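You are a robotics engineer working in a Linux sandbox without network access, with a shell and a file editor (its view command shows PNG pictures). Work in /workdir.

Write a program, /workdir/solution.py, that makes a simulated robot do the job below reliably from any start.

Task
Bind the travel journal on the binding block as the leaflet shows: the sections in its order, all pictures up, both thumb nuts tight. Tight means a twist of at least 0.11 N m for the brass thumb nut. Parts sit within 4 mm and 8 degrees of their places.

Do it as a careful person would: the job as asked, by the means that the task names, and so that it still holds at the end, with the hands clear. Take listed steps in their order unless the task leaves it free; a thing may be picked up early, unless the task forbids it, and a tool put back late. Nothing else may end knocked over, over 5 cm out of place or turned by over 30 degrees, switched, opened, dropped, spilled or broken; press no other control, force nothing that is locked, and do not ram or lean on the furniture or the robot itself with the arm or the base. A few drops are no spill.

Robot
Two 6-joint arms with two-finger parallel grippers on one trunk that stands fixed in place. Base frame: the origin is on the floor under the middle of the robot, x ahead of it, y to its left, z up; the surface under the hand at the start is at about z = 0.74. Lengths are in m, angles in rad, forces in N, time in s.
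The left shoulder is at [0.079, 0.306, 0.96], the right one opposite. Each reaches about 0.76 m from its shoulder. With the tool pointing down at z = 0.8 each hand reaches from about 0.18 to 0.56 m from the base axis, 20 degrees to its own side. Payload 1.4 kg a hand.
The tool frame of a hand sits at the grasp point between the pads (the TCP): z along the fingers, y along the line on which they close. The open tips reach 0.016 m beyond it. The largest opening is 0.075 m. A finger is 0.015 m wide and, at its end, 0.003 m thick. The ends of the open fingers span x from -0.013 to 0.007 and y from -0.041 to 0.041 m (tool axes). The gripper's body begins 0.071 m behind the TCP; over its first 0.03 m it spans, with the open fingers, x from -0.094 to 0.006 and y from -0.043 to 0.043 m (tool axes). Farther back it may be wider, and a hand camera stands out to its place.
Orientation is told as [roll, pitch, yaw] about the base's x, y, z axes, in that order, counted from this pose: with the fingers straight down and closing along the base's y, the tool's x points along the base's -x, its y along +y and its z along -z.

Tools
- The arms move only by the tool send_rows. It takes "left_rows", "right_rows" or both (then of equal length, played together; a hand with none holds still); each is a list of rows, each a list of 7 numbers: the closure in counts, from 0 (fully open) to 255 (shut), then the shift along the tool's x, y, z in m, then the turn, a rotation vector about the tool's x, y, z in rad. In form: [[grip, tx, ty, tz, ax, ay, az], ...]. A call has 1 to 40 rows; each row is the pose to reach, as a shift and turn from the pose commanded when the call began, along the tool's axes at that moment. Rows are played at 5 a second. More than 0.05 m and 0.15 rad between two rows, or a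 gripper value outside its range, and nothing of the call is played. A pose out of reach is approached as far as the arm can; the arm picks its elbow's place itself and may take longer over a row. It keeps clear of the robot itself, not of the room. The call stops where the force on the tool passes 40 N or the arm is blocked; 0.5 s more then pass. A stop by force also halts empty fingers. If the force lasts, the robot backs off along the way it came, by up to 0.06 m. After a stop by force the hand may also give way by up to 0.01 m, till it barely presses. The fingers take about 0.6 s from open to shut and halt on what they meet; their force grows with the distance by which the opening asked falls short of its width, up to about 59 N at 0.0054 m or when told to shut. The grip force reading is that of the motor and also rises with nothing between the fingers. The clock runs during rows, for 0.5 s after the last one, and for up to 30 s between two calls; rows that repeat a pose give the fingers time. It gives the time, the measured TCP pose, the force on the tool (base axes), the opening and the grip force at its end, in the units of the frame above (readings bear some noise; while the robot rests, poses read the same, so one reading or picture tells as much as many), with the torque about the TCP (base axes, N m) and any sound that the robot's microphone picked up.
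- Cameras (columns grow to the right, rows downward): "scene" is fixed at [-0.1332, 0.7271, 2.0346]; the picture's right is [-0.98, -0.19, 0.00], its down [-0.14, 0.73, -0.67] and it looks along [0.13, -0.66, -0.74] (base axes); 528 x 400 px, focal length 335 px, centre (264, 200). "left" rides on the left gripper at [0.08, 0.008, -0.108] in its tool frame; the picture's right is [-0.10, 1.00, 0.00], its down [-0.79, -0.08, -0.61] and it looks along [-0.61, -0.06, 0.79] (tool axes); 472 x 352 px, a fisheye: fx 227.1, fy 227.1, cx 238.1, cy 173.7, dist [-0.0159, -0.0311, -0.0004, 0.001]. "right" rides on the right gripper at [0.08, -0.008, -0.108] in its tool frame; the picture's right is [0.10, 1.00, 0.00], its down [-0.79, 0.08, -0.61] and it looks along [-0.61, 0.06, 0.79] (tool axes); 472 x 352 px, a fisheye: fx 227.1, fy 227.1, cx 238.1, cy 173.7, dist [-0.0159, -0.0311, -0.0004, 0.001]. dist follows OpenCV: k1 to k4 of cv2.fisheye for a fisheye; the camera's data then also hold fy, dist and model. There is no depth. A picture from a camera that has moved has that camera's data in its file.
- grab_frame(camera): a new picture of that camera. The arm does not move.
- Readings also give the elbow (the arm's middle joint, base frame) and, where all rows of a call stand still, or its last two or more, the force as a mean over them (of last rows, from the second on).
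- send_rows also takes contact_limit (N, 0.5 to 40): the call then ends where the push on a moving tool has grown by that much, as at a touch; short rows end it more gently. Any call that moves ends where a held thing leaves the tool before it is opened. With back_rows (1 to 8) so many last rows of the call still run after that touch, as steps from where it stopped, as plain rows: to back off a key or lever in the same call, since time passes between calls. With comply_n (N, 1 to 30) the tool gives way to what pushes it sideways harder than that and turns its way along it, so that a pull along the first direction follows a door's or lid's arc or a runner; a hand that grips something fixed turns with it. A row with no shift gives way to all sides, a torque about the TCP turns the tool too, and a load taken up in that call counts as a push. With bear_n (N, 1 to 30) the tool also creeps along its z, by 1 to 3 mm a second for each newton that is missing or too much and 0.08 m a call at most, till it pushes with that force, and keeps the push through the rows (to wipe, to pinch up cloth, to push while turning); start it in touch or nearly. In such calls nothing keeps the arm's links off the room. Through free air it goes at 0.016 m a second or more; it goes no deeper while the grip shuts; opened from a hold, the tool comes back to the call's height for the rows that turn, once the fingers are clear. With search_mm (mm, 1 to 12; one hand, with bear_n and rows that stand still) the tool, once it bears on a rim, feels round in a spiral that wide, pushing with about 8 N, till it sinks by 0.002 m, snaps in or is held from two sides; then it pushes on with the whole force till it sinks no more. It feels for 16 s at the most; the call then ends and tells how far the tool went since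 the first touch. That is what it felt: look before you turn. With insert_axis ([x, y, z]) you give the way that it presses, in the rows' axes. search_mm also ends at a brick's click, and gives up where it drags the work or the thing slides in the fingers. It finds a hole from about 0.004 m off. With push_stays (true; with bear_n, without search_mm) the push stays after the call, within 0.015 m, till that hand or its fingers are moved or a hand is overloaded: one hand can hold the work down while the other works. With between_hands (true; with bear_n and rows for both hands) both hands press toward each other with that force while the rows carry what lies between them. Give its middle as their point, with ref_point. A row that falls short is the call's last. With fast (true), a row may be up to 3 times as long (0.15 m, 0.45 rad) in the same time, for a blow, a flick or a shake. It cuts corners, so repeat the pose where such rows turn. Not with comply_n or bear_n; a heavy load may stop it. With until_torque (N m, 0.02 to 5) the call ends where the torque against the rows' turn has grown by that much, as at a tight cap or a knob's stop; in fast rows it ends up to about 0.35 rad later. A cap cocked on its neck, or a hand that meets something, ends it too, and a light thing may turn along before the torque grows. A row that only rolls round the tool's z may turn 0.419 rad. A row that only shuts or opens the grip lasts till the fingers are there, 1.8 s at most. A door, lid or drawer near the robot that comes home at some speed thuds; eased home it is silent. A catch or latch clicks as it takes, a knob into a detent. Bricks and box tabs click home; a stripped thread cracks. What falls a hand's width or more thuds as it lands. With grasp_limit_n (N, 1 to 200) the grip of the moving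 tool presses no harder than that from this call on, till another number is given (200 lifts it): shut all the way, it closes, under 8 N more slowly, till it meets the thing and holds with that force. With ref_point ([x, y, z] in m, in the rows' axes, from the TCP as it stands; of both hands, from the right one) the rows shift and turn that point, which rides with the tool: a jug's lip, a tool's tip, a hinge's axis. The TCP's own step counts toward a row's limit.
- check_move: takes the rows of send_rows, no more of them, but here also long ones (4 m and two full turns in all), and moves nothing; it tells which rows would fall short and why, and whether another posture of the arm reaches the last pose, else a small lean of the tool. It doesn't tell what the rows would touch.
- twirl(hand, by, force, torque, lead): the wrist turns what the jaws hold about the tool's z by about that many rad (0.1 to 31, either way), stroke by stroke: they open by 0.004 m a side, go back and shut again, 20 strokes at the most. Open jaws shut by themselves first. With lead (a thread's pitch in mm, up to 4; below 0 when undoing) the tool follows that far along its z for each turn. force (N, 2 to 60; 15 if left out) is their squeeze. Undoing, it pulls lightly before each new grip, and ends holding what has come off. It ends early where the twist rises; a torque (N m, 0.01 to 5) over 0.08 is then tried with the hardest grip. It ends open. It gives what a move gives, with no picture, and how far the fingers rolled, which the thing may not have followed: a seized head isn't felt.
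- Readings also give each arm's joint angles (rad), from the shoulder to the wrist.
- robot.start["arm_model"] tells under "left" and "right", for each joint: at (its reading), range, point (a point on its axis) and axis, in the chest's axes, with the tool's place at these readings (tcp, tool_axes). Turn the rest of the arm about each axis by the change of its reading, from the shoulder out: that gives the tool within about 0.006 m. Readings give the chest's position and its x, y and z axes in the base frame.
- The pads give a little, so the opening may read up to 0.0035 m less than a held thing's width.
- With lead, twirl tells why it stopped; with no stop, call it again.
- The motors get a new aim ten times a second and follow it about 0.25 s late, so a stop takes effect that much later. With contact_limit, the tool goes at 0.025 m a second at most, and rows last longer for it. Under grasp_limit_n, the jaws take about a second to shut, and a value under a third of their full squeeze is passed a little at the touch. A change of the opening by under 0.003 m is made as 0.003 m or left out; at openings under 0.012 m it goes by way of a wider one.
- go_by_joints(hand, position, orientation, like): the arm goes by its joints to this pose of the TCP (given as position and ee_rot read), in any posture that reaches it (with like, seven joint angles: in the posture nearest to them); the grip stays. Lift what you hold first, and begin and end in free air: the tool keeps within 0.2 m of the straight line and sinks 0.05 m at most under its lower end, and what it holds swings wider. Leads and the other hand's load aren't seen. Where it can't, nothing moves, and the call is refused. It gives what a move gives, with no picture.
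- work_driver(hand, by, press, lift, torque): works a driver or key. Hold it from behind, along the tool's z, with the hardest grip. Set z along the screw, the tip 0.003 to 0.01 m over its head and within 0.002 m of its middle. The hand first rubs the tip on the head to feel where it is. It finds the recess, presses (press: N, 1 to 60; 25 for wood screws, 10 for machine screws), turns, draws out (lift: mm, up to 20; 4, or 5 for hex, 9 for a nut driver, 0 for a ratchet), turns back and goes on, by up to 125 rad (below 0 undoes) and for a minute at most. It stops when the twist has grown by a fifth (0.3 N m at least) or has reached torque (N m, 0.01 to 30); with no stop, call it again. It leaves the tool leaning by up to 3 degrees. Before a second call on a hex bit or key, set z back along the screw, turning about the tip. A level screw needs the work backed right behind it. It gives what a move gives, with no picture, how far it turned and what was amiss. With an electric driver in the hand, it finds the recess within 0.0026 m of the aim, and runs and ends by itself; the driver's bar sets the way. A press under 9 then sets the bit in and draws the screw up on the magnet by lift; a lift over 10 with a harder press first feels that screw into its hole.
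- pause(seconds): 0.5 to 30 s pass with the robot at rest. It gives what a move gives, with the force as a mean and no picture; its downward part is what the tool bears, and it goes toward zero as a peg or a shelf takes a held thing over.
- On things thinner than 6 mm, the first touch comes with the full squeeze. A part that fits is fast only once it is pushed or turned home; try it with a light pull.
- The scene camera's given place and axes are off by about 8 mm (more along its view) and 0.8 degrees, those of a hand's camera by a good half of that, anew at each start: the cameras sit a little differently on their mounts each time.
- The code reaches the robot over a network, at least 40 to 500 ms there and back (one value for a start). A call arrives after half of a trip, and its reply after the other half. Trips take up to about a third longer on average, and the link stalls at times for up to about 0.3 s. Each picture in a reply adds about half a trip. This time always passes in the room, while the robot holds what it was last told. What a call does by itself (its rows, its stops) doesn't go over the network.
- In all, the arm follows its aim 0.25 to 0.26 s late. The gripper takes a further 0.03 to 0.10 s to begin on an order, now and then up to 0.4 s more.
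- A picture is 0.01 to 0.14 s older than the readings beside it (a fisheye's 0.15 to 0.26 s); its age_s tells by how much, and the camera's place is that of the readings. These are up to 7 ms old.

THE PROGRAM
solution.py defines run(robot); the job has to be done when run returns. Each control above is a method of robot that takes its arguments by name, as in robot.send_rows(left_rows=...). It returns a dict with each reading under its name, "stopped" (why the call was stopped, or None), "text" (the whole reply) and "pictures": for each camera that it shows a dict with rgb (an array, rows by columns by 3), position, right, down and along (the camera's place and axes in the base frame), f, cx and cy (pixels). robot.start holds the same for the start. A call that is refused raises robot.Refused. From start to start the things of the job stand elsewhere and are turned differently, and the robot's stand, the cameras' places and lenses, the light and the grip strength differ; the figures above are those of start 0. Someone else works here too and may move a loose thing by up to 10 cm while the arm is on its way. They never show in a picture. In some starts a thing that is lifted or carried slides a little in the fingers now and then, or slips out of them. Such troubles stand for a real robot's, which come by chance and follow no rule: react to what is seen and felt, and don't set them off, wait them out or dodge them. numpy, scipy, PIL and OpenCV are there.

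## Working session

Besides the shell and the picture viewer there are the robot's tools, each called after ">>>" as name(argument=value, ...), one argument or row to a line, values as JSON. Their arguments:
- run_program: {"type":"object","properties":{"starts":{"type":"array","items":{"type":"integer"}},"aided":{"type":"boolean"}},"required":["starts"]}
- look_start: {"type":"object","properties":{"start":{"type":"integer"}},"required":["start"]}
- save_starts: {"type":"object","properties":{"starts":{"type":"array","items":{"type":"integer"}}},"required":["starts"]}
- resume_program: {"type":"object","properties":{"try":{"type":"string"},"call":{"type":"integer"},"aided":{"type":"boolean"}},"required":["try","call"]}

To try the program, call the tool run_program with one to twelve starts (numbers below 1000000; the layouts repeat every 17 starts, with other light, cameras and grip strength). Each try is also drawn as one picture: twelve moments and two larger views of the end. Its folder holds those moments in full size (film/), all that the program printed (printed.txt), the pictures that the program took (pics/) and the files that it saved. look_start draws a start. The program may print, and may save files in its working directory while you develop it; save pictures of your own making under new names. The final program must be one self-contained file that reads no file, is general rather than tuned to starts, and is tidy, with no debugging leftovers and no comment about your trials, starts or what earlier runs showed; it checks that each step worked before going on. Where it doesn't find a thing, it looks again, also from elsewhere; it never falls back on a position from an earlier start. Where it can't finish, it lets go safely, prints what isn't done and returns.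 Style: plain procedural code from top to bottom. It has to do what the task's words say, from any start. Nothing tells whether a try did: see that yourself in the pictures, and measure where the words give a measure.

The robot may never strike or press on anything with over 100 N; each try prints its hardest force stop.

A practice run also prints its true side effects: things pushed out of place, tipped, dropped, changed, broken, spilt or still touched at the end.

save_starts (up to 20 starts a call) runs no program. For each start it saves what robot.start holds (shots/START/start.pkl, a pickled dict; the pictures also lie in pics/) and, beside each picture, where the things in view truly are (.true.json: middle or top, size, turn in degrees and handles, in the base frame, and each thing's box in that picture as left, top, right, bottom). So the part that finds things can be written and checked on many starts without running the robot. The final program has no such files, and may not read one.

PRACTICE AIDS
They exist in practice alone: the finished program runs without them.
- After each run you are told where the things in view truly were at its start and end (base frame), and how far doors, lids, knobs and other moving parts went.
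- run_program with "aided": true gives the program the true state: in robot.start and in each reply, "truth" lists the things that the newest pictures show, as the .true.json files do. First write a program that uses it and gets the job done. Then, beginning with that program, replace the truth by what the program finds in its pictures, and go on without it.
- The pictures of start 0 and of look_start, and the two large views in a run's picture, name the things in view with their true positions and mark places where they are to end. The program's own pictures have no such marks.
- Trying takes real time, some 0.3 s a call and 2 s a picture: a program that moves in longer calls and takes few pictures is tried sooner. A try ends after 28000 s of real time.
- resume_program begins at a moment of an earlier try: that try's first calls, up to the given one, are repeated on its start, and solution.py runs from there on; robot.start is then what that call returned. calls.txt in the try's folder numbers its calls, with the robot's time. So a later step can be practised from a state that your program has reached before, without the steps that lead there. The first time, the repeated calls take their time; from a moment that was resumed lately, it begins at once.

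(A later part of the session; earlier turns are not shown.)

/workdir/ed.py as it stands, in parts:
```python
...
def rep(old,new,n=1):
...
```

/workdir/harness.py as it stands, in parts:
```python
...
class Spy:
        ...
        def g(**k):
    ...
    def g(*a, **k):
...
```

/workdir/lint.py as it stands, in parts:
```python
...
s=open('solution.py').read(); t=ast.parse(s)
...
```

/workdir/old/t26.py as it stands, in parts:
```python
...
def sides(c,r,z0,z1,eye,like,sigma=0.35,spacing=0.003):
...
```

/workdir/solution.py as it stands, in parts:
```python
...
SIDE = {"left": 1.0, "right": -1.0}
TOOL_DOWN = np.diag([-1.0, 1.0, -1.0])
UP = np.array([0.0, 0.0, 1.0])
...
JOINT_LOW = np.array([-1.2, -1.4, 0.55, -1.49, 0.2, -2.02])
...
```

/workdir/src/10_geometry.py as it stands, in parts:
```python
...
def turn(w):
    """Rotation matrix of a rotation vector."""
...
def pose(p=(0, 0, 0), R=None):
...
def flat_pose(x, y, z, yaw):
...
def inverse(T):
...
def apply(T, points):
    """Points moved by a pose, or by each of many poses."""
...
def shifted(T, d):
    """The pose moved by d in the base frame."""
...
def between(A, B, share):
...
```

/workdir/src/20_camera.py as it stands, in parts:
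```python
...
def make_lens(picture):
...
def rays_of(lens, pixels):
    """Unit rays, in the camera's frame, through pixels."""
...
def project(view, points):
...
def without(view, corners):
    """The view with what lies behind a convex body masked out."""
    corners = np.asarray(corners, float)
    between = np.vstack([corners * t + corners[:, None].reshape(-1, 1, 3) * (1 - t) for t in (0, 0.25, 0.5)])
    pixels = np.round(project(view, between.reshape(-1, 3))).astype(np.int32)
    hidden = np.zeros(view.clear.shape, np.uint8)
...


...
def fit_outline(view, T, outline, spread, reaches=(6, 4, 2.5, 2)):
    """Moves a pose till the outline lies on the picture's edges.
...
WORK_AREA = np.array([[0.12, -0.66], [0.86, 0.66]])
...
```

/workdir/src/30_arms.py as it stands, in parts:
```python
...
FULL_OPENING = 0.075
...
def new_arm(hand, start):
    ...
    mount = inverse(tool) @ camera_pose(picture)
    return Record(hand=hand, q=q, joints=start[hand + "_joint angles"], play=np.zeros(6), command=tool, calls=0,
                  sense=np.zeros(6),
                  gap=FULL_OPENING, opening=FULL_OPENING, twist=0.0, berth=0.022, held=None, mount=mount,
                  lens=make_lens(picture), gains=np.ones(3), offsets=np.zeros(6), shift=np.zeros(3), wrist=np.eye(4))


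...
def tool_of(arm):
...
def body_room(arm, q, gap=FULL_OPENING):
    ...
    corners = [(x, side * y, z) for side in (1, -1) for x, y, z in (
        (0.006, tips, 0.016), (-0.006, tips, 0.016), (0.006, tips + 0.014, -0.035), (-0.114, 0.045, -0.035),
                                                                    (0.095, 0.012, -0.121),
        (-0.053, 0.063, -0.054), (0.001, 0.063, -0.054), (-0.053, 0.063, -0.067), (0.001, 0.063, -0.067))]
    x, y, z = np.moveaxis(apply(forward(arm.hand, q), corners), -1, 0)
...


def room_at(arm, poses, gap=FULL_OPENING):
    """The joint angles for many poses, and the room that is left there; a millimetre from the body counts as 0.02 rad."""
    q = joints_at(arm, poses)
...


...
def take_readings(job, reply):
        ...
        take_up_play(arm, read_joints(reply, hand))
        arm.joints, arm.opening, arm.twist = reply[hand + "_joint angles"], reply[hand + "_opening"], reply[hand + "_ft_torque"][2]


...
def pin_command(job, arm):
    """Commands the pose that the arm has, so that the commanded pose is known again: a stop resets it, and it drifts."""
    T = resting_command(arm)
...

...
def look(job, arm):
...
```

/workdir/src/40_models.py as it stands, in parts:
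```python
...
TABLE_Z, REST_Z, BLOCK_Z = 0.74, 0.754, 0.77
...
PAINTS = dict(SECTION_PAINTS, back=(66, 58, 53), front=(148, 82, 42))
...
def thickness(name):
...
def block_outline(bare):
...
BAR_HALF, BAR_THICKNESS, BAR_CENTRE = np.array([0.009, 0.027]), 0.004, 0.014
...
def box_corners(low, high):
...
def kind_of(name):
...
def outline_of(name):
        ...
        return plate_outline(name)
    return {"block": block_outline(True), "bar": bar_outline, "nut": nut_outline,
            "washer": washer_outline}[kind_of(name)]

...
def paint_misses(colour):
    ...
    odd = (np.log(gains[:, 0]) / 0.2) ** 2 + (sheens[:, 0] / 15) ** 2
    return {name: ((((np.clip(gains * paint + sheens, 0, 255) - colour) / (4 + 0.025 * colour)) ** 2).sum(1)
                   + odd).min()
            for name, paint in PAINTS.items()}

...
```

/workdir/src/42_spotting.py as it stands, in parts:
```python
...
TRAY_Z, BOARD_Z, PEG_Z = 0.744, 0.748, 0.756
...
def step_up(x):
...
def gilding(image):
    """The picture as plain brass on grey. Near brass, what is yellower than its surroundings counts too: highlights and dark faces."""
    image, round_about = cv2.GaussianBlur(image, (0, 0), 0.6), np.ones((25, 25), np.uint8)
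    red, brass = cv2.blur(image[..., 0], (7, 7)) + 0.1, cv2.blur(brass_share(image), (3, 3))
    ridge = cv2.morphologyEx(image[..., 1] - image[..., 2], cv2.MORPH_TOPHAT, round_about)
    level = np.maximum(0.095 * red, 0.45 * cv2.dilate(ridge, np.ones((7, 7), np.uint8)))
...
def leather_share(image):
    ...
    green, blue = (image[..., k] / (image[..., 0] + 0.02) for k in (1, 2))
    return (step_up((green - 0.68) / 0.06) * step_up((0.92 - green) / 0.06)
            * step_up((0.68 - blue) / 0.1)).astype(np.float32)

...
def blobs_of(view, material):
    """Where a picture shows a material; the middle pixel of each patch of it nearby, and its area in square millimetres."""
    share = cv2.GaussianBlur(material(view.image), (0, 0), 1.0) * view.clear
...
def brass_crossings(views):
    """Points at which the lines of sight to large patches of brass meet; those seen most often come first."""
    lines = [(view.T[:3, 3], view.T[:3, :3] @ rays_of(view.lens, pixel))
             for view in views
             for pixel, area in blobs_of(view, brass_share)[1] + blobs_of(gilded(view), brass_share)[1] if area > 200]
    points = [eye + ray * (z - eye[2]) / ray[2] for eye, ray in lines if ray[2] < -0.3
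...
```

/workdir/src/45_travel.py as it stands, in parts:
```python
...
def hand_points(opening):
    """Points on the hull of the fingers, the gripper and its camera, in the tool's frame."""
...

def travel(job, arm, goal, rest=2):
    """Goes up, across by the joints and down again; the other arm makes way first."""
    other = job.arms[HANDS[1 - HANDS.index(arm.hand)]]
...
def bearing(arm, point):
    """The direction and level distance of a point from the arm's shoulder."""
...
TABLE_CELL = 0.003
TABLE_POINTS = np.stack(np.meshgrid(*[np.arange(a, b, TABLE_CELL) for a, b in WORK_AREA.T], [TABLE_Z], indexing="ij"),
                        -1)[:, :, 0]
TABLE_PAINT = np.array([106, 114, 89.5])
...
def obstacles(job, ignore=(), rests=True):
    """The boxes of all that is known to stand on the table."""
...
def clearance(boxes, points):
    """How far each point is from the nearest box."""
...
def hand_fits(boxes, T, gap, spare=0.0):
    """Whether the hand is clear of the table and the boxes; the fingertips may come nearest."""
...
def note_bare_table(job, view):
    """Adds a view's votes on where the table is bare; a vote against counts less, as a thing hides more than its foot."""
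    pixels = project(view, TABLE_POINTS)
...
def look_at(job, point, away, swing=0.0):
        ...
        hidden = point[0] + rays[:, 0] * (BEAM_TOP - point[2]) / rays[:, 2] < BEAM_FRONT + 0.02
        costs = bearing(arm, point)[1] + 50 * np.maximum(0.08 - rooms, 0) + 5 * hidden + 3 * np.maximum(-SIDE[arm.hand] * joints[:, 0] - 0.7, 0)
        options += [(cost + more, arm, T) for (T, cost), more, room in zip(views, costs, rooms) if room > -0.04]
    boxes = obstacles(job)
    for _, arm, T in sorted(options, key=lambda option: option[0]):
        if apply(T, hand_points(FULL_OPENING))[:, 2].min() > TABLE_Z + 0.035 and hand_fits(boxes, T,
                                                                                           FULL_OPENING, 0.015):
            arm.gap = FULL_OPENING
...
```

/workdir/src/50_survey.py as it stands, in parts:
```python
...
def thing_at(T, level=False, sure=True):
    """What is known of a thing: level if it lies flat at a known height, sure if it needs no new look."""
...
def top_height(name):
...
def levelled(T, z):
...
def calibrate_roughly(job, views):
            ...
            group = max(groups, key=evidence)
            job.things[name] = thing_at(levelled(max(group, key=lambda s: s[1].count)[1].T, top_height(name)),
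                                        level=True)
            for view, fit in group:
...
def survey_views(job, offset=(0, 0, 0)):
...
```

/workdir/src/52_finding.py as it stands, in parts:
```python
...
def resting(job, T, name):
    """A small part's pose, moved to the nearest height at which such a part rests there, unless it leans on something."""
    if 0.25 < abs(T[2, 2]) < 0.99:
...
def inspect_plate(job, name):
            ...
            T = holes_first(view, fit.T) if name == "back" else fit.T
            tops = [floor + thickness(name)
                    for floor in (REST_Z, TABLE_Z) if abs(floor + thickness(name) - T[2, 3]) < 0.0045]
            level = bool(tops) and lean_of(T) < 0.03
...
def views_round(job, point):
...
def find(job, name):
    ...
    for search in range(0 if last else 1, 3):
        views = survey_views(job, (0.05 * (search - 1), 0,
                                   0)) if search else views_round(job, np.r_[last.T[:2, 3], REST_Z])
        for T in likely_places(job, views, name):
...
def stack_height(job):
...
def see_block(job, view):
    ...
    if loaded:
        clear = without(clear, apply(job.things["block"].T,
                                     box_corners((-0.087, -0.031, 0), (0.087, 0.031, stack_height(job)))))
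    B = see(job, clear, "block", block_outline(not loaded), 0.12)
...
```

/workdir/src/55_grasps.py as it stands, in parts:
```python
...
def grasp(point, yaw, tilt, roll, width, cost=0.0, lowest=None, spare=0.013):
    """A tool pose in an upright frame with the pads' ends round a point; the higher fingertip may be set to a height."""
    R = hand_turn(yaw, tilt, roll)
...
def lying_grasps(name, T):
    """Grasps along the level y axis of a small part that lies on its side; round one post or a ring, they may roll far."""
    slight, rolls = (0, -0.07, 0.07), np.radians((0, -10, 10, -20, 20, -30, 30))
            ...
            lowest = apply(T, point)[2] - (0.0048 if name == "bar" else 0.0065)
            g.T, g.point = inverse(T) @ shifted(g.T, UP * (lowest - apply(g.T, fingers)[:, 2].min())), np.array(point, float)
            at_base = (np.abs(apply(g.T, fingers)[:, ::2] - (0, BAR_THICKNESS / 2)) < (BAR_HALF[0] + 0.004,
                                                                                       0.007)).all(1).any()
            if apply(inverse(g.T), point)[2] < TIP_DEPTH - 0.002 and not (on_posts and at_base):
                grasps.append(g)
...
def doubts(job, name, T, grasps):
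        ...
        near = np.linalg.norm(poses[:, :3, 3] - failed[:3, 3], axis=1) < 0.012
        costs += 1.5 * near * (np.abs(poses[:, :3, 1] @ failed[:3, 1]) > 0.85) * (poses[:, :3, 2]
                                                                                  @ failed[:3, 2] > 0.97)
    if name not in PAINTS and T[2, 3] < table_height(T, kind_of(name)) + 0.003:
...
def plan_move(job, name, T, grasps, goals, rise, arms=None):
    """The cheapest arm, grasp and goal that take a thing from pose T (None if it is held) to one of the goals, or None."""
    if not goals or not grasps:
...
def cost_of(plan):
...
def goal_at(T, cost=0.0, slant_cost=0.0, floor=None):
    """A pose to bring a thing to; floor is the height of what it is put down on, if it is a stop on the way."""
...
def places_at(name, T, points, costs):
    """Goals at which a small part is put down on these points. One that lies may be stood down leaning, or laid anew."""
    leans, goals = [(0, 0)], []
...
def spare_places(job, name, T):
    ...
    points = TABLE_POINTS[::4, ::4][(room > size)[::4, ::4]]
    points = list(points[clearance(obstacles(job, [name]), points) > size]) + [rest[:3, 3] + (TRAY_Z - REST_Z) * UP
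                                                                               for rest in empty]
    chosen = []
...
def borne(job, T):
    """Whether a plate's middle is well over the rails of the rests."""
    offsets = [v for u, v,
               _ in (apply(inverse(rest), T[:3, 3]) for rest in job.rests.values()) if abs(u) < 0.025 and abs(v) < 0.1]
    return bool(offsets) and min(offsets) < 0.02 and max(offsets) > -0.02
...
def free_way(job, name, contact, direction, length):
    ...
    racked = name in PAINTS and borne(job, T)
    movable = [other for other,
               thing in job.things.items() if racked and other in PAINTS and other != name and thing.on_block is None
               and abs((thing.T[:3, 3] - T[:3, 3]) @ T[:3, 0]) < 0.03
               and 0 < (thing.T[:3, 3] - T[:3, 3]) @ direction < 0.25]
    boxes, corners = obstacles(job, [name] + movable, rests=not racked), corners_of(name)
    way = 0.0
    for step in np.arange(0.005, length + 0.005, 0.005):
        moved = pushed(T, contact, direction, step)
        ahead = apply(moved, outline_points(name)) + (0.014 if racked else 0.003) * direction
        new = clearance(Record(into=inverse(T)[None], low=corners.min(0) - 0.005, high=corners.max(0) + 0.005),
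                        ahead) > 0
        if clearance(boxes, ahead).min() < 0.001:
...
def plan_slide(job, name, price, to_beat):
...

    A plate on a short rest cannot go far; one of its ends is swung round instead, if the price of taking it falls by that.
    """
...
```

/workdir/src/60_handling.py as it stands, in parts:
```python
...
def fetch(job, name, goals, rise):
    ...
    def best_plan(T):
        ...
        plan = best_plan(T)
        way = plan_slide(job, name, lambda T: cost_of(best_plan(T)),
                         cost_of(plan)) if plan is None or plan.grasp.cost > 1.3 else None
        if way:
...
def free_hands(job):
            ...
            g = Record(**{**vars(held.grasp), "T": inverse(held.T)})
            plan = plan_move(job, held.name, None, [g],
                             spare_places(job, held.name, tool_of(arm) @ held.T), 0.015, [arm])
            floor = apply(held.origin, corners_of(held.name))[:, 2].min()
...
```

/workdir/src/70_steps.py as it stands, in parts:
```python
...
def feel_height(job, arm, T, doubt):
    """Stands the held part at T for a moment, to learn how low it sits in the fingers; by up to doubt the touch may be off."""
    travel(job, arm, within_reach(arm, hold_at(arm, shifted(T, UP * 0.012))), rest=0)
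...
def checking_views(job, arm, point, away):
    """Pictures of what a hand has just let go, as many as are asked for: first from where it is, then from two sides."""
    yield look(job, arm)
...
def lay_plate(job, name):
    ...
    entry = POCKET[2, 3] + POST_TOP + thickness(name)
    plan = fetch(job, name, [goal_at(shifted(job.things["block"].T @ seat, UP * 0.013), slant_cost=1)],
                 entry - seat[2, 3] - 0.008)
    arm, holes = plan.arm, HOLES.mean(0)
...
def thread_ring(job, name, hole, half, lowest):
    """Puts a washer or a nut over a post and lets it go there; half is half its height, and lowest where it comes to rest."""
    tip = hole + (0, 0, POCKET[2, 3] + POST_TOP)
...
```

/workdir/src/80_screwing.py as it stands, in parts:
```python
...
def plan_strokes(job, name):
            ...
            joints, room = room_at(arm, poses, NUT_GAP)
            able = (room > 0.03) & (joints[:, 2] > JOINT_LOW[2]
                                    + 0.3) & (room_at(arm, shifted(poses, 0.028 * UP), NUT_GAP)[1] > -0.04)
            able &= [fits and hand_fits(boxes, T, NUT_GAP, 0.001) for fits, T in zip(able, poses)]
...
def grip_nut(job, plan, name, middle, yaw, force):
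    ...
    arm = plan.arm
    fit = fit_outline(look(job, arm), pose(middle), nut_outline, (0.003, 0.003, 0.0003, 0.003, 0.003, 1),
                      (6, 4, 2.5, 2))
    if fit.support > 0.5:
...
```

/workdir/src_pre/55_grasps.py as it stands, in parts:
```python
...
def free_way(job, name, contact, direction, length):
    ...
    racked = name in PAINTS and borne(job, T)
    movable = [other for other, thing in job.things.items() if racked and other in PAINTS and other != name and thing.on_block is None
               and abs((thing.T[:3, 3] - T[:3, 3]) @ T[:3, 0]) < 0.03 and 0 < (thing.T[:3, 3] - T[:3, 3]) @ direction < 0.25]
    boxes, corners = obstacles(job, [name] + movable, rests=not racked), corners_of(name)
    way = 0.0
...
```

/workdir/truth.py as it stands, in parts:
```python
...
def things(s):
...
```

```bash
cd /workdir && cp -r src src_pre2 && cat > e55.py <<'EOF'
from ed import *
rep('''    return Record(hand=hand, q=q, joints=start[hand + "_joint angles"], play=np.zeros(6), command=tool, calls=0,
                  sense=np.zeros(6),
                  gap=FULL_OPENING, opening=FULL_OPENING, twist=0.0, berth=0.022, held=None, mount=mount,
                  lens=make_lens(picture), gains=np.ones(3), offsets=np.zeros(6), shift=np.zeros(3), wrist=np.eye(4))''',
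'''    return Record(hand=hand, q=q, joints=start[hand + "_joint angles"], play=np.zeros(6), sense=np.zeros(6),
                  command=tool, calls=0, gap=FULL_OPENING, opening=FULL_OPENING, twist=0.0, berth=0.022, held=None,
                  mount=mount, lens=make_lens(picture), gains=np.ones(3),
                  offsets=np.zeros(6), shift=np.zeros(3), wrist=np.eye(4))''')
rep('''        (0.006, tips, 0.016), (-0.006, tips, 0.016), (0.006, tips + 0.014, -0.035), (-0.114, 0.045, -0.035),
                                                                    (0.095, 0.012, -0.121),
''','''        (0.006, tips, 0.016), (-0.006, tips, 0.016), (0.006, tips + 0.014, -0.035),
        (-0.114, 0.045, -0.035), (0.095, 0.012, -0.121),
''')
rep('"""The joint angles for many poses, and the room that is left there; a millimetre from the body counts as 0.02 rad."""',
    '"""The joint angles for many poses, and the room left there; a millimetre from the body counts as 0.02 rad."""')
rep('''        arm.joints, arm.opening, arm.twist = reply[hand + "_joint angles"], reply[hand + "_opening"], reply[hand + "_ft_torque"][2]''',
'''        arm.joints, arm.opening = reply[hand + "_joint angles"], reply[hand + "_opening"]
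        arm.twist = reply[hand + "_ft_torque"][2]''')
rep('"""Commands the pose that the arm has, so that the commanded pose is known again: a stop resets it, and it drifts."""',
    '"""Commands the pose that the arm has, so that the command is known again: a stop resets it, and it drifts."""')
rep('''    return {"block": block_outline(True), "bar": bar_outline, "nut": nut_outline,
            "washer": washer_outline}[kind_of(name)]''',
'''    outlines = {"block": block_outline(True), "bar": bar_outline, "nut": nut_outline, "washer": washer_outline}
    return outlines[kind_of(name)]''')
rep('''    return {name: ((((np.clip(gains * paint + sheens, 0, 255) - colour) / (4 + 0.025 * colour)) ** 2).sum(1)
                   + odd).min()
            for name, paint in PAINTS.items()}''',
'''    leeway = 4 + 0.025 * colour
    return {name: ((((np.clip(gains * paint + sheens, 0, 255) - colour) / leeway) ** 2).sum(1) + odd).min()
            for name, paint in PAINTS.items()}''')
rep('''"""The picture as plain brass on grey. Near brass, what is yellower than its surroundings counts too: highlights and dark faces."""''',
'''"""The picture as plain brass on grey.

    Near brass, what is yellower than its surroundings counts too: highlights and dark faces.
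    """''')
rep('''    return (step_up((green - 0.68) / 0.06) * step_up((0.92 - green) / 0.06)
            * step_up((0.68 - blue) / 0.1)).astype(np.float32)''',
'''    share = step_up((green - 0.68) / 0.06) * step_up((0.92 - green) / 0.06) * step_up((0.68 - blue) / 0.1)
    return share.astype(np.float32)''')
rep('"""Where a picture shows a material; the middle pixel of each patch of it nearby, and its area in square millimetres."""',
    '"""Where a picture shows a material; for each patch of it nearby, its middle pixel and its area in square mm."""')
rep('''TABLE_POINTS = np.stack(np.meshgrid(*[np.arange(a, b, TABLE_CELL) for a, b in WORK_AREA.T], [TABLE_Z], indexing="ij"),
                        -1)[:, :, 0]''',
'''TABLE_LINES = [np.arange(low, high, TABLE_CELL) for low, high in WORK_AREA.T]
TABLE_POINTS = np.stack(np.meshgrid(*TABLE_LINES, [TABLE_Z], indexing="ij"), -1)[:, :, 0]''')
rep('''"""Adds a view's votes on where the table is bare; a vote against counts less, as a thing hides more than its foot."""''',
    '''"""Adds a view's votes on where the table is bare; those against count less, as things hide more than they cover."""''')
rep('''        costs = bearing(arm, point)[1] + 50 * np.maximum(0.08 - rooms, 0) + 5 * hidden + 3 * np.maximum(-SIDE[arm.hand] * joints[:, 0] - 0.7, 0)
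''','''        across = np.maximum(-SIDE[arm.hand] * joints[:, 0] - 0.7, 0)
        costs = bearing(arm, point)[1] + 50 * np.maximum(0.08 - rooms, 0) + 5 * hidden + 3 * across
''')
rep('''    boxes = obstacles(job)
    for _, arm, T in sorted(options, key=lambda option: option[0]):
        if apply(T, hand_points(FULL_OPENING))[:, 2].min() > TABLE_Z + 0.035 and hand_fits(boxes, T,
                                                                                           FULL_OPENING, 0.015):''',
'''    boxes, hull = obstacles(job), hand_points(FULL_OPENING)
    for _, arm, T in sorted(options, key=lambda option: option[0]):
        if apply(T, hull)[:, 2].min() > TABLE_Z + 0.035 and hand_fits(boxes, T, FULL_OPENING, 0.015):''')
rep('''        travel(job, arm,
               pose((0.45, 0.41 * side, 1.13), turn((0, 0, yaw * side)) @ turn((0, pitch, 0)) @ TOOL_DOWN), rest=1)''',
'''        R = turn((0, 0, yaw * side)) @ turn((0, pitch, 0)) @ TOOL_DOWN
        travel(job, arm, pose((0.45, 0.41 * side, 1.13), R), rest=1)''')
rep('''            job.things[name] = thing_at(levelled(max(group, key=lambda s: s[1].count)[1].T, top_height(name)),
                                        level=True)''',
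'''            clearest = max((fit for _, fit in group), key=lambda fit: fit.count)
            job.things[name] = thing_at(levelled(clearest.T, top_height(name)), level=True)''')
rep('''"""A small part's pose, moved to the nearest height at which such a part rests there, unless it leans on something."""''',
    '''"""A small part's pose, moved to the nearest height at which it can rest there, unless it leans on something."""''')
rep('''            tops = [floor + thickness(name)
                    for floor in (REST_Z, TABLE_Z) if abs(floor + thickness(name) - T[2, 3]) < 0.0045]''',
'''            tops = [top for top in (REST_Z + thickness(name), TABLE_Z + thickness(name)) if abs(top - T[2, 3]) < 0.0045]''')
rep('''        views = survey_views(job, (0.05 * (search - 1), 0,
                                   0)) if search else views_round(job, np.r_[last.T[:2, 3], REST_Z])''',
'''        if search == 0:
            views = views_round(job, np.r_[last.T[:2, 3], REST_Z])
        else:
            views = survey_views(job, (0.05 * (search - 1), 0, 0))''')
rep('''        clear = without(clear, apply(job.things["block"].T,
                                     box_corners((-0.087, -0.031, 0), (0.087, 0.031, stack_height(job)))))''',
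'''        stack = box_corners((-0.087, -0.031, 0), (0.087, 0.031, stack_height(job)))
        clear = without(clear, apply(job.things["block"].T, stack))''')
rep('''"""A tool pose in an upright frame with the pads' ends round a point; the higher fingertip may be set to a height."""''',
    '''"""A tool pose in an upright frame with the pads' ends round a point; lowest is the higher fingertip's height."""''')
rep('''"""Grasps along the level y axis of a small part that lies on its side; round one post or a ring, they may roll far."""''',
    '''"""Grasps along the level y axis of a small part on its side; round one post or a ring, they may roll far."""''')
rep('''            g.T, g.point = inverse(T) @ shifted(g.T, UP * (lowest - apply(g.T, fingers)[:, 2].min())), np.array(point, float)
            at_base = (np.abs(apply(g.T, fingers)[:, ::2] - (0, BAR_THICKNESS / 2)) < (BAR_HALF[0] + 0.004,
                                                                                       0.007)).all(1).any()
''','''            g.T = inverse(T) @ shifted(g.T, UP * (lowest - apply(g.T, fingers)[:, 2].min()))
            g.point = np.array(point, float)
            off_base = np.abs(apply(g.T, fingers)[:, ::2] - (0, BAR_THICKNESS / 2))
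            at_base = (off_base < (BAR_HALF[0] + 0.004, 0.007)).all(1).any()
''')
rep('''        costs += 1.5 * near * (np.abs(poses[:, :3, 1] @ failed[:3, 1]) > 0.85) * (poses[:, :3, 2]
                                                                                  @ failed[:3, 2] > 0.97)''',
'''        alike = (np.abs(poses[:, :3, 1] @ failed[:3, 1]) > 0.85) & (poses[:, :3, 2] @ failed[:3, 2] > 0.97)
        costs += 1.5 * near * alike''')
rep('"""The cheapest arm, grasp and goal that take a thing from pose T (None if it is held) to one of the goals, or None."""',
    '"""The cheapest arm, grasp and goal to take a thing from pose T (None if it is held) to a goal, or None."""')
rep('"""Goals at which a small part is put down on these points. One that lies may be stood down leaning, or laid anew."""',
    '"""Goals that put a small part down on these points. One that lies may be stood down leaning, or laid anew."""')
rep('''    points = list(points[clearance(obstacles(job, [name]), points) > size]) + [rest[:3, 3] + (TRAY_Z - REST_Z) * UP
                                                                               for rest in empty]''',
'''    points = list(points[clearance(obstacles(job, [name]), points) > size])
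    points += [rest[:3, 3] + (TRAY_Z - REST_Z) * UP for rest in empty]''')
rep('''    offsets = [v for u, v,
               _ in (apply(inverse(rest), T[:3, 3]) for rest in job.rests.values()) if abs(u) < 0.025 and abs(v) < 0.1]''',
'''    middles = [apply(inverse(rest), T[:3, 3]) for rest in job.rests.values()]
    offsets = [v for u, v, _ in middles if abs(u) < 0.025 and abs(v) < 0.1]''')
rep('''    movable = [other for other,
               thing in job.things.items() if racked and other in PAINTS and other != name and thing.on_block is None
''','''    movable = [other for other, thing in job.things.items()
               if racked and other in PAINTS and other != name and thing.on_block is None
''')
rep('''    way = 0.0
    for step in np.arange(0.005, length + 0.005, 0.005):''','''    own, way = Record(into=inverse(T)[None], low=corners.min(0) - 0.005, high=corners.max(0) + 0.005), 0.0
    for step in np.arange(0.005, length + 0.005, 0.005):''')
rep('''        new = clearance(Record(into=inverse(T)[None], low=corners.min(0) - 0.005, high=corners.max(0) + 0.005),
                        ahead) > 0''','''        new = clearance(own, ahead) > 0''')
rep('''    A plate on a short rest cannot go far; one of its ends is swung round instead, if the price of taking it falls by that.''',
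    '''    A plate on a short rest cannot go far; one end is swung round instead, if that lowers the price of taking it.''')
rep('''        way = plan_slide(job, name, lambda T: cost_of(best_plan(T)),
                         cost_of(plan)) if plan is None or plan.grasp.cost > 1.3 else None''',
'''        awkward = plan is None or plan.grasp.cost > 1.3
        way = plan_slide(job, name, lambda T: cost_of(best_plan(T)), cost_of(plan)) if awkward else None''')
rep('''            plan = plan_move(job, held.name, None, [g],
                             spare_places(job, held.name, tool_of(arm) @ held.T), 0.015, [arm])''',
'''            places = spare_places(job, held.name, tool_of(arm) @ held.T)
            plan = plan_move(job, held.name, None, [g], places, 0.015, [arm])''')
rep('''"""Stands the held part at T for a moment, to learn how low it sits in the fingers; by up to doubt the touch may be off."""''',
    '''"""Stands the held part at T to learn how low it sits in the fingers; the touch may be off by up to doubt."""''')
rep('''"""Pictures of what a hand has just let go, as many as are asked for: first from where it is, then from two sides."""''',
    '''"""Pictures of what a hand has just let go, as many as are asked for: from where it is, then from two sides."""''')
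rep('''"""Puts a washer or a nut over a post and lets it go there; half is half its height, and lowest where it comes to rest."""''',
    '''"""Puts a washer or a nut over a post and lets go; half is half its height, and lowest where it comes to rest."""''')
rep('''    plan = fetch(job, name,
                 [goal_at(flat_pose(*spot, yaw), slant_cost=9) for yaw in np.arange(24) * np.pi / 12], half + 0.016)''',
'''    goals = [goal_at(flat_pose(*spot, yaw), slant_cost=9) for yaw in np.arange(24) * np.pi / 12]
    plan = fetch(job, name, goals, half + 0.016)''')
rep('''            able = (room > 0.03) & (joints[:, 2] > JOINT_LOW[2]
                                    + 0.3) & (room_at(arm, shifted(poses, 0.028 * UP), NUT_GAP)[1] > -0.04)''',
'''            room_above = room_at(arm, shifted(poses, 0.028 * UP), NUT_GAP)[1]
            able = (room > 0.03) & (room_above > -0.04) & (joints[:, 2] > JOINT_LOW[2] + 0.3)''')
rep('''    fit = fit_outline(look(job, arm), pose(middle), nut_outline, (0.003, 0.003, 0.0003, 0.003, 0.003, 1),
                      (6, 4, 2.5, 2))''',
'''    spread = (0.003, 0.003, 0.0003, 0.003, 0.003, 1)
    fit = fit_outline(look(job, arm), pose(middle), nut_outline, spread, (6, 4, 2.5, 2))''')
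rep('''    lines = [(view.T[:3, 3], view.T[:3, :3] @ rays_of(view.lens, pixel))
             for view in views
''','''    lines = [(view.T[:3, 3], view.T[:3, :3] @ rays_of(view.lens, pixel)) for view in views
''')
rep('''    between = np.vstack([corners * t + corners[:, None].reshape(-1, 1, 3) * (1 - t) for t in (0, 0.25, 0.5)])
    pixels = np.round(project(view, between.reshape(-1, 3))).astype(np.int32)''',
'''    points = np.vstack([corners * t + corners[:, None] * (1 - t) for t in (0, 0.25, 0.5)])
    pixels = np.round(project(view, points.reshape(-1, 3))).astype(np.int32)''')
EOF
python e55.py && python build.py final && python lint.py; cat dry.sh
```

```text
2945 lines
dups []
2945 lines; longest 120 over 130: 0 over 120: 0
['print("The journal is bound. The nuts took %.2f and %.2f N m, as read."', 'print("Stopped, as %s. Not done: %s." % (error, "; ".join(step[0] for step in steps)))', 'print("The hands are not clear, as %s." % error)']
export OMP_NUM_THREADS=1; python dry.py 0 1 2 3 4 5 6 7 > v/d1.txt 2>&1 & python dry.py 8 9 10 11 12 13 14 16 > v/d2.txt 2>&1; wait; cat v/d1.txt v/d2.txt
```

```bash
cd /workdir && time sh dry.sh 2>&1 | cut -c1-200 | tail -40
```

```text
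0 ba:>R4.2[u0,t48,r0] (0.52,0.00) L1.4 | te:hook:green105/18 hook:blue122/30 hook:teal140/54 L1.7 | pi:hook:pink50/21 R0.9 | fr:hook:front30/42 hook:front10/48 R3.7[u73,t-33,r6] | wa:>R2.6[u0,t0,r0] (
1 ba:>R1.5 (0.42,0.02) L0.1 | nu:>R2.5[u0,t-30,r0] (0.34,0.07) L0.0 | lt0:4.1 | lt0:4.1 | SQ:l t12 way90 3s
2 ba:>R2.8[u0,t24,r0] (0.51,0.01) L1.0 | te:hook:green80/0 hook:blue85/9 hook:teal90/30 L1.8 | pi:hook:pink85/24 R1.5 | fr:hook:front40/39 L3.8[u-73,t39,r6] | wa:>R2.2[u0,t0,r0] (0.36,0.01) L0.9 | wa:
3 ba:>R1.8 (0.45,0.01) L0.1 | fr:hook:front40/27 hook:front35/30 hook:front40/27 L1.0 | wa:>R1.4 (0.35,0.00) L0.1 | wa:>R1.4 (0.35,0.00) L0.0 | nu:>R1.9 (0.35,0.00) L0.1 | nu:>R1.6 (0.35,0.00) L0.0 | 
4 ba:>R5.1[u0,t50,r-0] (0.45,0.16L) >L4.1[u0,t50,r0] (0.35,-0.18) L1.6 | wa:>R1.5 (0.32,-0.04) L0.0 | wa:>R1.9 (0.32,-0.04) L0.0 | nu:>R1.4 (0.32,-0.04) L0.0 | lt0:4.1 | lt0:4.1 | SQ:l t0 way90 5s
5 ba:>R1.5 (0.37,0.01) L0.0 | ye:hook:teal20/0 hook:blue25/0 hook:green30/0 hook:yello35/42 L0.1 | or:hook:orang40/42 R0.9 | lt0:4.1 | lt0:4.1 | SQ:l t12 way90 1s
6 ba:>R1.6 (0.41,0.07) L0.0 | lt0:4.1 | lt0:4.1 | SQ:l t0 way90 1s
7 ba:>R2.7[u0,t32,r0] (0.51,0.04) L0.5 | te:hook:green65/0 hook:blue70/3 hook:teal75/21 L0.7 | pi:hook:pink60/15 R1.5 | fr:hook:front40/45 hook:front40/48 hook:front40/48 hook:front10/54 hook:front10/
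8 ba:>R2.2[u0,t32,r0] (0.50,0.09) L0.1 | te:hook:green65/0 hook:blue75/3 hook:teal85/24 L0.2 | pi:hook:pink100/24 R1.6 | wa:>R1.4 (0.32,-0.02) L0.1 | wa:>R2.9[u0,t0,r0] (0.32,-0.02) L0.0 | nu:>R2.5[u0
9 ba:>R2.5[u0,t40,r0] (0.48,0.14) L0.1 | pi:>R3.0[u33,t-33,r0] L0.2 | wa:>R1.4 (0.33,-0.03) L0.1 | wa:>R1.4 (0.33,-0.03) L0.0 | nu:>R1.4 (0.33,-0.03) L0.1 | lt0:4.1 | lt0:4.1 | SQ:l t0 way90 2s
10 ba:>R4.5[u0,t32,r0] (0.50,0.09) L0.2 | te:hook:green65/0 hook:blue75/3 hook:teal80/24 L0.3 | pi:hook:pink85/21 R1.8 | fr:hook:front25/24 hook:front40/54 hook:front25/24 L1.2 | wa:>R1.5 (0.37,0.04) 
11 ba:>R2.0 (0.36,0.07) L0.0 | ba:hook:back15/39 hook:back30/51 hook:back15/39 L1.3 | pu:>R2.5[u0,t-24,r0] R0.6 | ye:hook:blue10/0 hook:green15/0 hook:yello25/45 L0.9 | re:>R2.3[u-18,t-12,r0] R0.6 | o
12 ba:>R2.5[u0,t-16,r0] (0.46,0.07) L0.1 | wa:>R1.4 (0.37,0.02) L0.0 | wa:>R1.4 (0.37,0.02) L0.0 | nu:>R1.4 (0.37,0.02) L0.0 | nu:>R2.3[u0,t30,r0] (0.37,0.02) L0.0 | lt0:4.1 | lt0:4.1 | SQ:l t0 way90 
13 ba:>R2.7[u0,t32,r0] (0.51,0.07) L0.4 | te:hook:green70/0 hook:blue75/3 hook:teal80/24 L0.5 | re:hook:red15/6 R1.9 | pi:hook:pink105/24 R1.9 | fr:hook:front40/33 hook:front40/51 hook:front40/33 hook
14 ba:>R1.5 (0.41,0.03) L0.0 | lt0:4.1 | lt0:4.1 | SQ:l t12 way90 1s
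16 ba:>R2.2[u0,t32,r0] (0.40,0.13) L0.0 | wa:>R1.4 (0.36,-0.04) L0.0 | wa:>R1.4 (0.36,-0.04) L0.0 | nu:>R1.4 (0.36,-0.04) L0.0 | lt0:4.1 | lt0:4.1 | SQ:l t0 way90 2s
real	0m21.100s
user	0m36.292s
sys	0m1.837s
```

```bash
cd /workdir && cat harness.py
```

```text
# ================================================================ development harness (not part of the final program)
import pickle, sys, time, traceback, os
np.set_printoptions(linewidth=220, suppress=True, precision=2)
RESUME = None
STOP_AFTER = None
TR = Record(file=None, depth=0, robot=None)


class Spy:
    def __init__(s, robot, n=0):
        s.r = robot; s.start = robot.start; s.Refused = robot.Refused; s.n = n; s.t = robot.start.get('time', 0)
        s.truth = robot.start.get('truth'); s.log = []; s.views = []; s.tag = ''; s.last = robot.start

    def __getattr__(s, n):
        f = getattr(s.r, n)

        def g(**k):
            s.n += 1
            try:
                r = f(**k)
            except s.Refused as e:
                say(f'[REFUSED {n}: {e}]'); raise
            s.t = r.get('time', s.t); s.truth = r.get('truth', s.truth)
            if 'left_position' in r: s.last = r
            s.log.append((s.n, n, k, {a: b for a, b in r.items() if a not in ('pictures', 'truth')}))
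            if r.get('stopped'): say(f'[STOPPED {n}: {r["stopped"]}]')
            for line in r.get('text', '').splitlines():
                if 'sound' in line.lower() or 'heard' in line.lower(): say('[SOUND ' + line + ']')
            return r
        return g


def say(text):
    TR.file.write(f'{TR.robot.n:4d} {TR.robot.t:6.0f} ' + ' ' * TR.depth + text + '\n'); TR.file.flush()


def brief(x):
    if x is None or isinstance(x, (bool, np.bool_, str, int)): return str(x)
    if isinstance(x, (float, np.floating)): return f'{x:.4g}'
    if isinstance(x, np.ndarray) and x.shape == (4, 4):
        return '<%.1f %.1f %.1f y%.1f l%.1f>' % (*(x[:3, 3] * 1e3), np.degrees(yaw_of(x)), np.degrees(np.arccos(np.clip(abs(x[2, 2]), 0, 1))))
    if isinstance(x, np.ndarray): return str(np.round(x * 1e3, 1)) if x.size < 7 else '.'
    if isinstance(x, Record):
        d = vars(x)
        if 'robot' in d: return ''
        if 'hand' in d and 'image' not in d: return x.hand[0].upper()
        if 'grasp' in d and 'goal' in d:
            g = x.grasp; R = g.T[:3, :3]
            return f"{x.arm.hand[0].upper()} c{x.cost:.1f} p{brief(g.point)} t{np.degrees(g.tilt):.0f} r{np.degrees(np.arcsin(R[2,1])):.0f} y{np.degrees(np.arctan2(-R[0,1],R[1,1])):.0f}" + (' via' + brief(x.goal.T) if x.goal.floor else '')
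        if 'support' in d: return f"fit s{x.support:.2f} v{x.seen:.2f} m{d.get('merit', 0):.2f} {brief(x.T)}"
        if 'low' in d and 'tilt' in d: return f"{x.arm.hand[0].upper()} t{np.degrees(x.tilt):.0f} {x.low:.2f}..{x.high:.2f}"
        if 'first' in d: return f"{x.arm.hand[0].upper()} {brief(x.first)} {brief(x.last)}"
        if 'contact' in d: return f"c{brief(x.contact)} d{brief(x.direction)} l{x.length:.3f}"
        return ''
    if isinstance(x, (tuple, list)): return '(' + ','.join(brief(y) for y in x) + ')' if len(x) < 5 else '.'
    return ''


def traced(name, nest, args=True, when=None):
    f = globals()[name]

    def g(*a, **k):
        caller = sys._getframe(1).f_code.co_name
        if when and caller not in when: return f(*a, **k)
        head = name + ' ' + (' '.join(filter(None, (brief(x) for x in a))) if args else '')
        if nest: say(head); TR.depth += 1
        t0 = time.process_time()
        try:
            r = f(*a, **k)
        except RuntimeError as e:
            if not getattr(e, 'said', 0): say(f'!! {name}: {e}'); e.said = 1
            raise
        finally:
            TR.depth -= nest
        dt = time.process_time() - t0
        if not nest: say(head + ' -> ' + brief(r) + (f' ({dt:.0f}s cpu)' if dt > 3 else ''))
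        elif r is not None: say(' ' + name + ' -> ' + brief(r))
        return r
    globals()[name] = g


for _n in 'survey feel_nut set_bar stand_bar_on_block lay_plate put_washer put_nut square_stack straighten_stack tighten pick put_down slide inspect_small inspect_bar inspect_plate find_block free_hands bar_is_seated plate_is_down clear_away'.split():
    if _n in globals(): traced(_n, 1, _n != 'put_down')
for _n in 'see see_held too_high rub_in feel_floor plan_slide plan_hook plan_strokes grip_nut likely_places'.split():
    if _n in globals(): traced(_n, 0, _n in ('see', 'likely_places'))
traced('plan_move', 0, False); traced('settle', 0, False); traced('swing', 0, False); traced("look_at_block", 0, False)
traced('fit_outline', 0, False, ("block_in", "plate_is_down", 'grip_nut', 'see', 'inspect_plate'))
traced('fit_flat', 0, False, ('straighten_stack',)); traced('fit_small', 0, False, ('see', 'bar_is_seated', 'thread_ring', 'tighten', 'inspect_small'))
_set_grip = set_grip


def set_grip(job, arm, gap, *a, **k):
    _set_grip(job, arm, gap, *a, **k)
    if gap == 0: say(f'shut -> {arm.opening * 1e3:.1f}')


DROP = {}
DROPPED = {}
_pick = pick


def pick(job, name, plan):
    ok = _pick(job, name, plan)
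    DROPPED[name] = DROPPED.get(name, 0) + ok
    if ok and DROPPED[name] in DROP.get(kind_of(name), ()):
        arm, chance = plan.arm, np.random.default_rng(int(job.robot.t * 10))
        lift(job, arm, chance.uniform(0.001, 0.025))
        arm.gap = min(plan.grasp.width + 0.008, FULL_OPENING)
        try:
            move(job, arm, within_reach(arm, shifted(tool_of(arm), np.r_[chance.normal(size=2) * 0.01, 0.05])), speed=0.12)
        except RuntimeError:
            set_grip(job, arm, arm.gap, rows=4)
        say('## forced drop of ' + name)
        raise RuntimeError('forced drop')
    return ok


_look = look


def look(job, arm):
    v = _look(job, arm); r = job.robot
    r.views.append(dict(n=r.n, tag=sys._getframe(1).f_code.co_name + ':' + r.tag, hand=arm.hand, q=v.q, T=v.T.copy(),
                        rgb=np.round(v.image * GREY).astype(np.uint8), opening=arm.opening, mount=arm.mount, lens=arm.lens, truth=r.truth,
                        held=None if arm.held is None else (arm.held.name, arm.held.T.copy()), things={k: t.T.copy() for k, t in job.things.items()}))
    return v


def checkpoint(job, name):
    r = job.robot; job.robot = None
    pickle.dump((r.n, job), open(f'ck_{name}.pkl', 'wb')); job.robot = r
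    say(f'## checkpoint {name}')


_persist = persist
STEP = Record(k=0)


def persist(job, step, *arguments):
    TR.job = job
    if STOP_AFTER is not None: job.twists = dict.fromkeys(NUTS, 0.0)
    job.robot.tag = arguments[0] if arguments else ''
    if RESUME and STEP.k <= RESUME[1]:
        if STEP.k == RESUME[1]:
            n, old = pickle.load(open(f'/workdir/runs/{RESUME[0]}/ck_{RESUME[1]}.pkl', 'rb'))
            vars(old).setdefault("twists", {}); old.robot = job.robot; old.robot.n = n; vars(job).update(vars(old))
        elif STEP.k == 0:
            job.order = pickle.load(open(f'/workdir/runs/{RESUME[0]}/ck_0.pkl', 'rb'))[1].order
        STEP.k += 1
        return
    if STOP_AFTER is not None and STEP.k > STOP_AFTER: return
    _persist(job, step, *arguments)
    checkpoint(job, STEP.k); STEP.k += 1


_run = run
if RESUME:
    new_job = lambda robot: Record(robot=robot)


def run(robot):
    TR.file = open('trace.txt', 'w'); TR.robot = Spy(robot); STEP.k = 0; TR.depth = 0; DROPPED.clear()
    try:
        _run(TR.robot)
    except Exception:
        say(traceback.format_exc()); print(traceback.format_exc()[-600:])
    finally:
        pickle.dump(dict(views=TR.robot.views, log=TR.robot.log), open('dev.pkl', 'wb')); checkpoint(TR.job, 'end')
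        text = open('trace.txt').read()
        print(f'calls {TR.robot.n} t {TR.robot.t:.0f} pictures {len(TR.robot.views)} mishaps {text.count("!!")}')


_line_up = line_up


def line_up(job, arm, T, point, within):
    kind = kind_of(arm.held.name); key = 'over ' + arm.held.name
    DROPPED[key] = DROPPED.get(key, 0) + 1
    if DROPPED[key] in DROP.get('over ' + kind, ()):
        chance = np.random.default_rng(int(job.robot.t * 10)); name = arm.held.name
        lift(job, arm, chance.uniform(0.003, 0.02))
        move(job, arm, within_reach(arm, tool_of(arm) @ pose(R=turn((0, chance.choice((-1, 1)) * 0.3 * (kind == 'bar'), 0)))), speed=0.05)
        arm.gap = min(arm.held.grasp.width + 0.008, FULL_OPENING)
        try:
            move(job, arm, within_reach(arm, shifted(tool_of(arm), np.r_[chance.normal(size=2) * 0.012, 0.05])), speed=0.12)
        except RuntimeError:
            set_grip(job, arm, arm.gap, rows=4)
        say('## forced drop of ' + name)
        raise RuntimeError('forced drop')
    return _line_up(job, arm, T, point, within)
```

```bash
cd /workdir && cp -r src src_bak_043 && python build.py
```

```text
3137 lines
```

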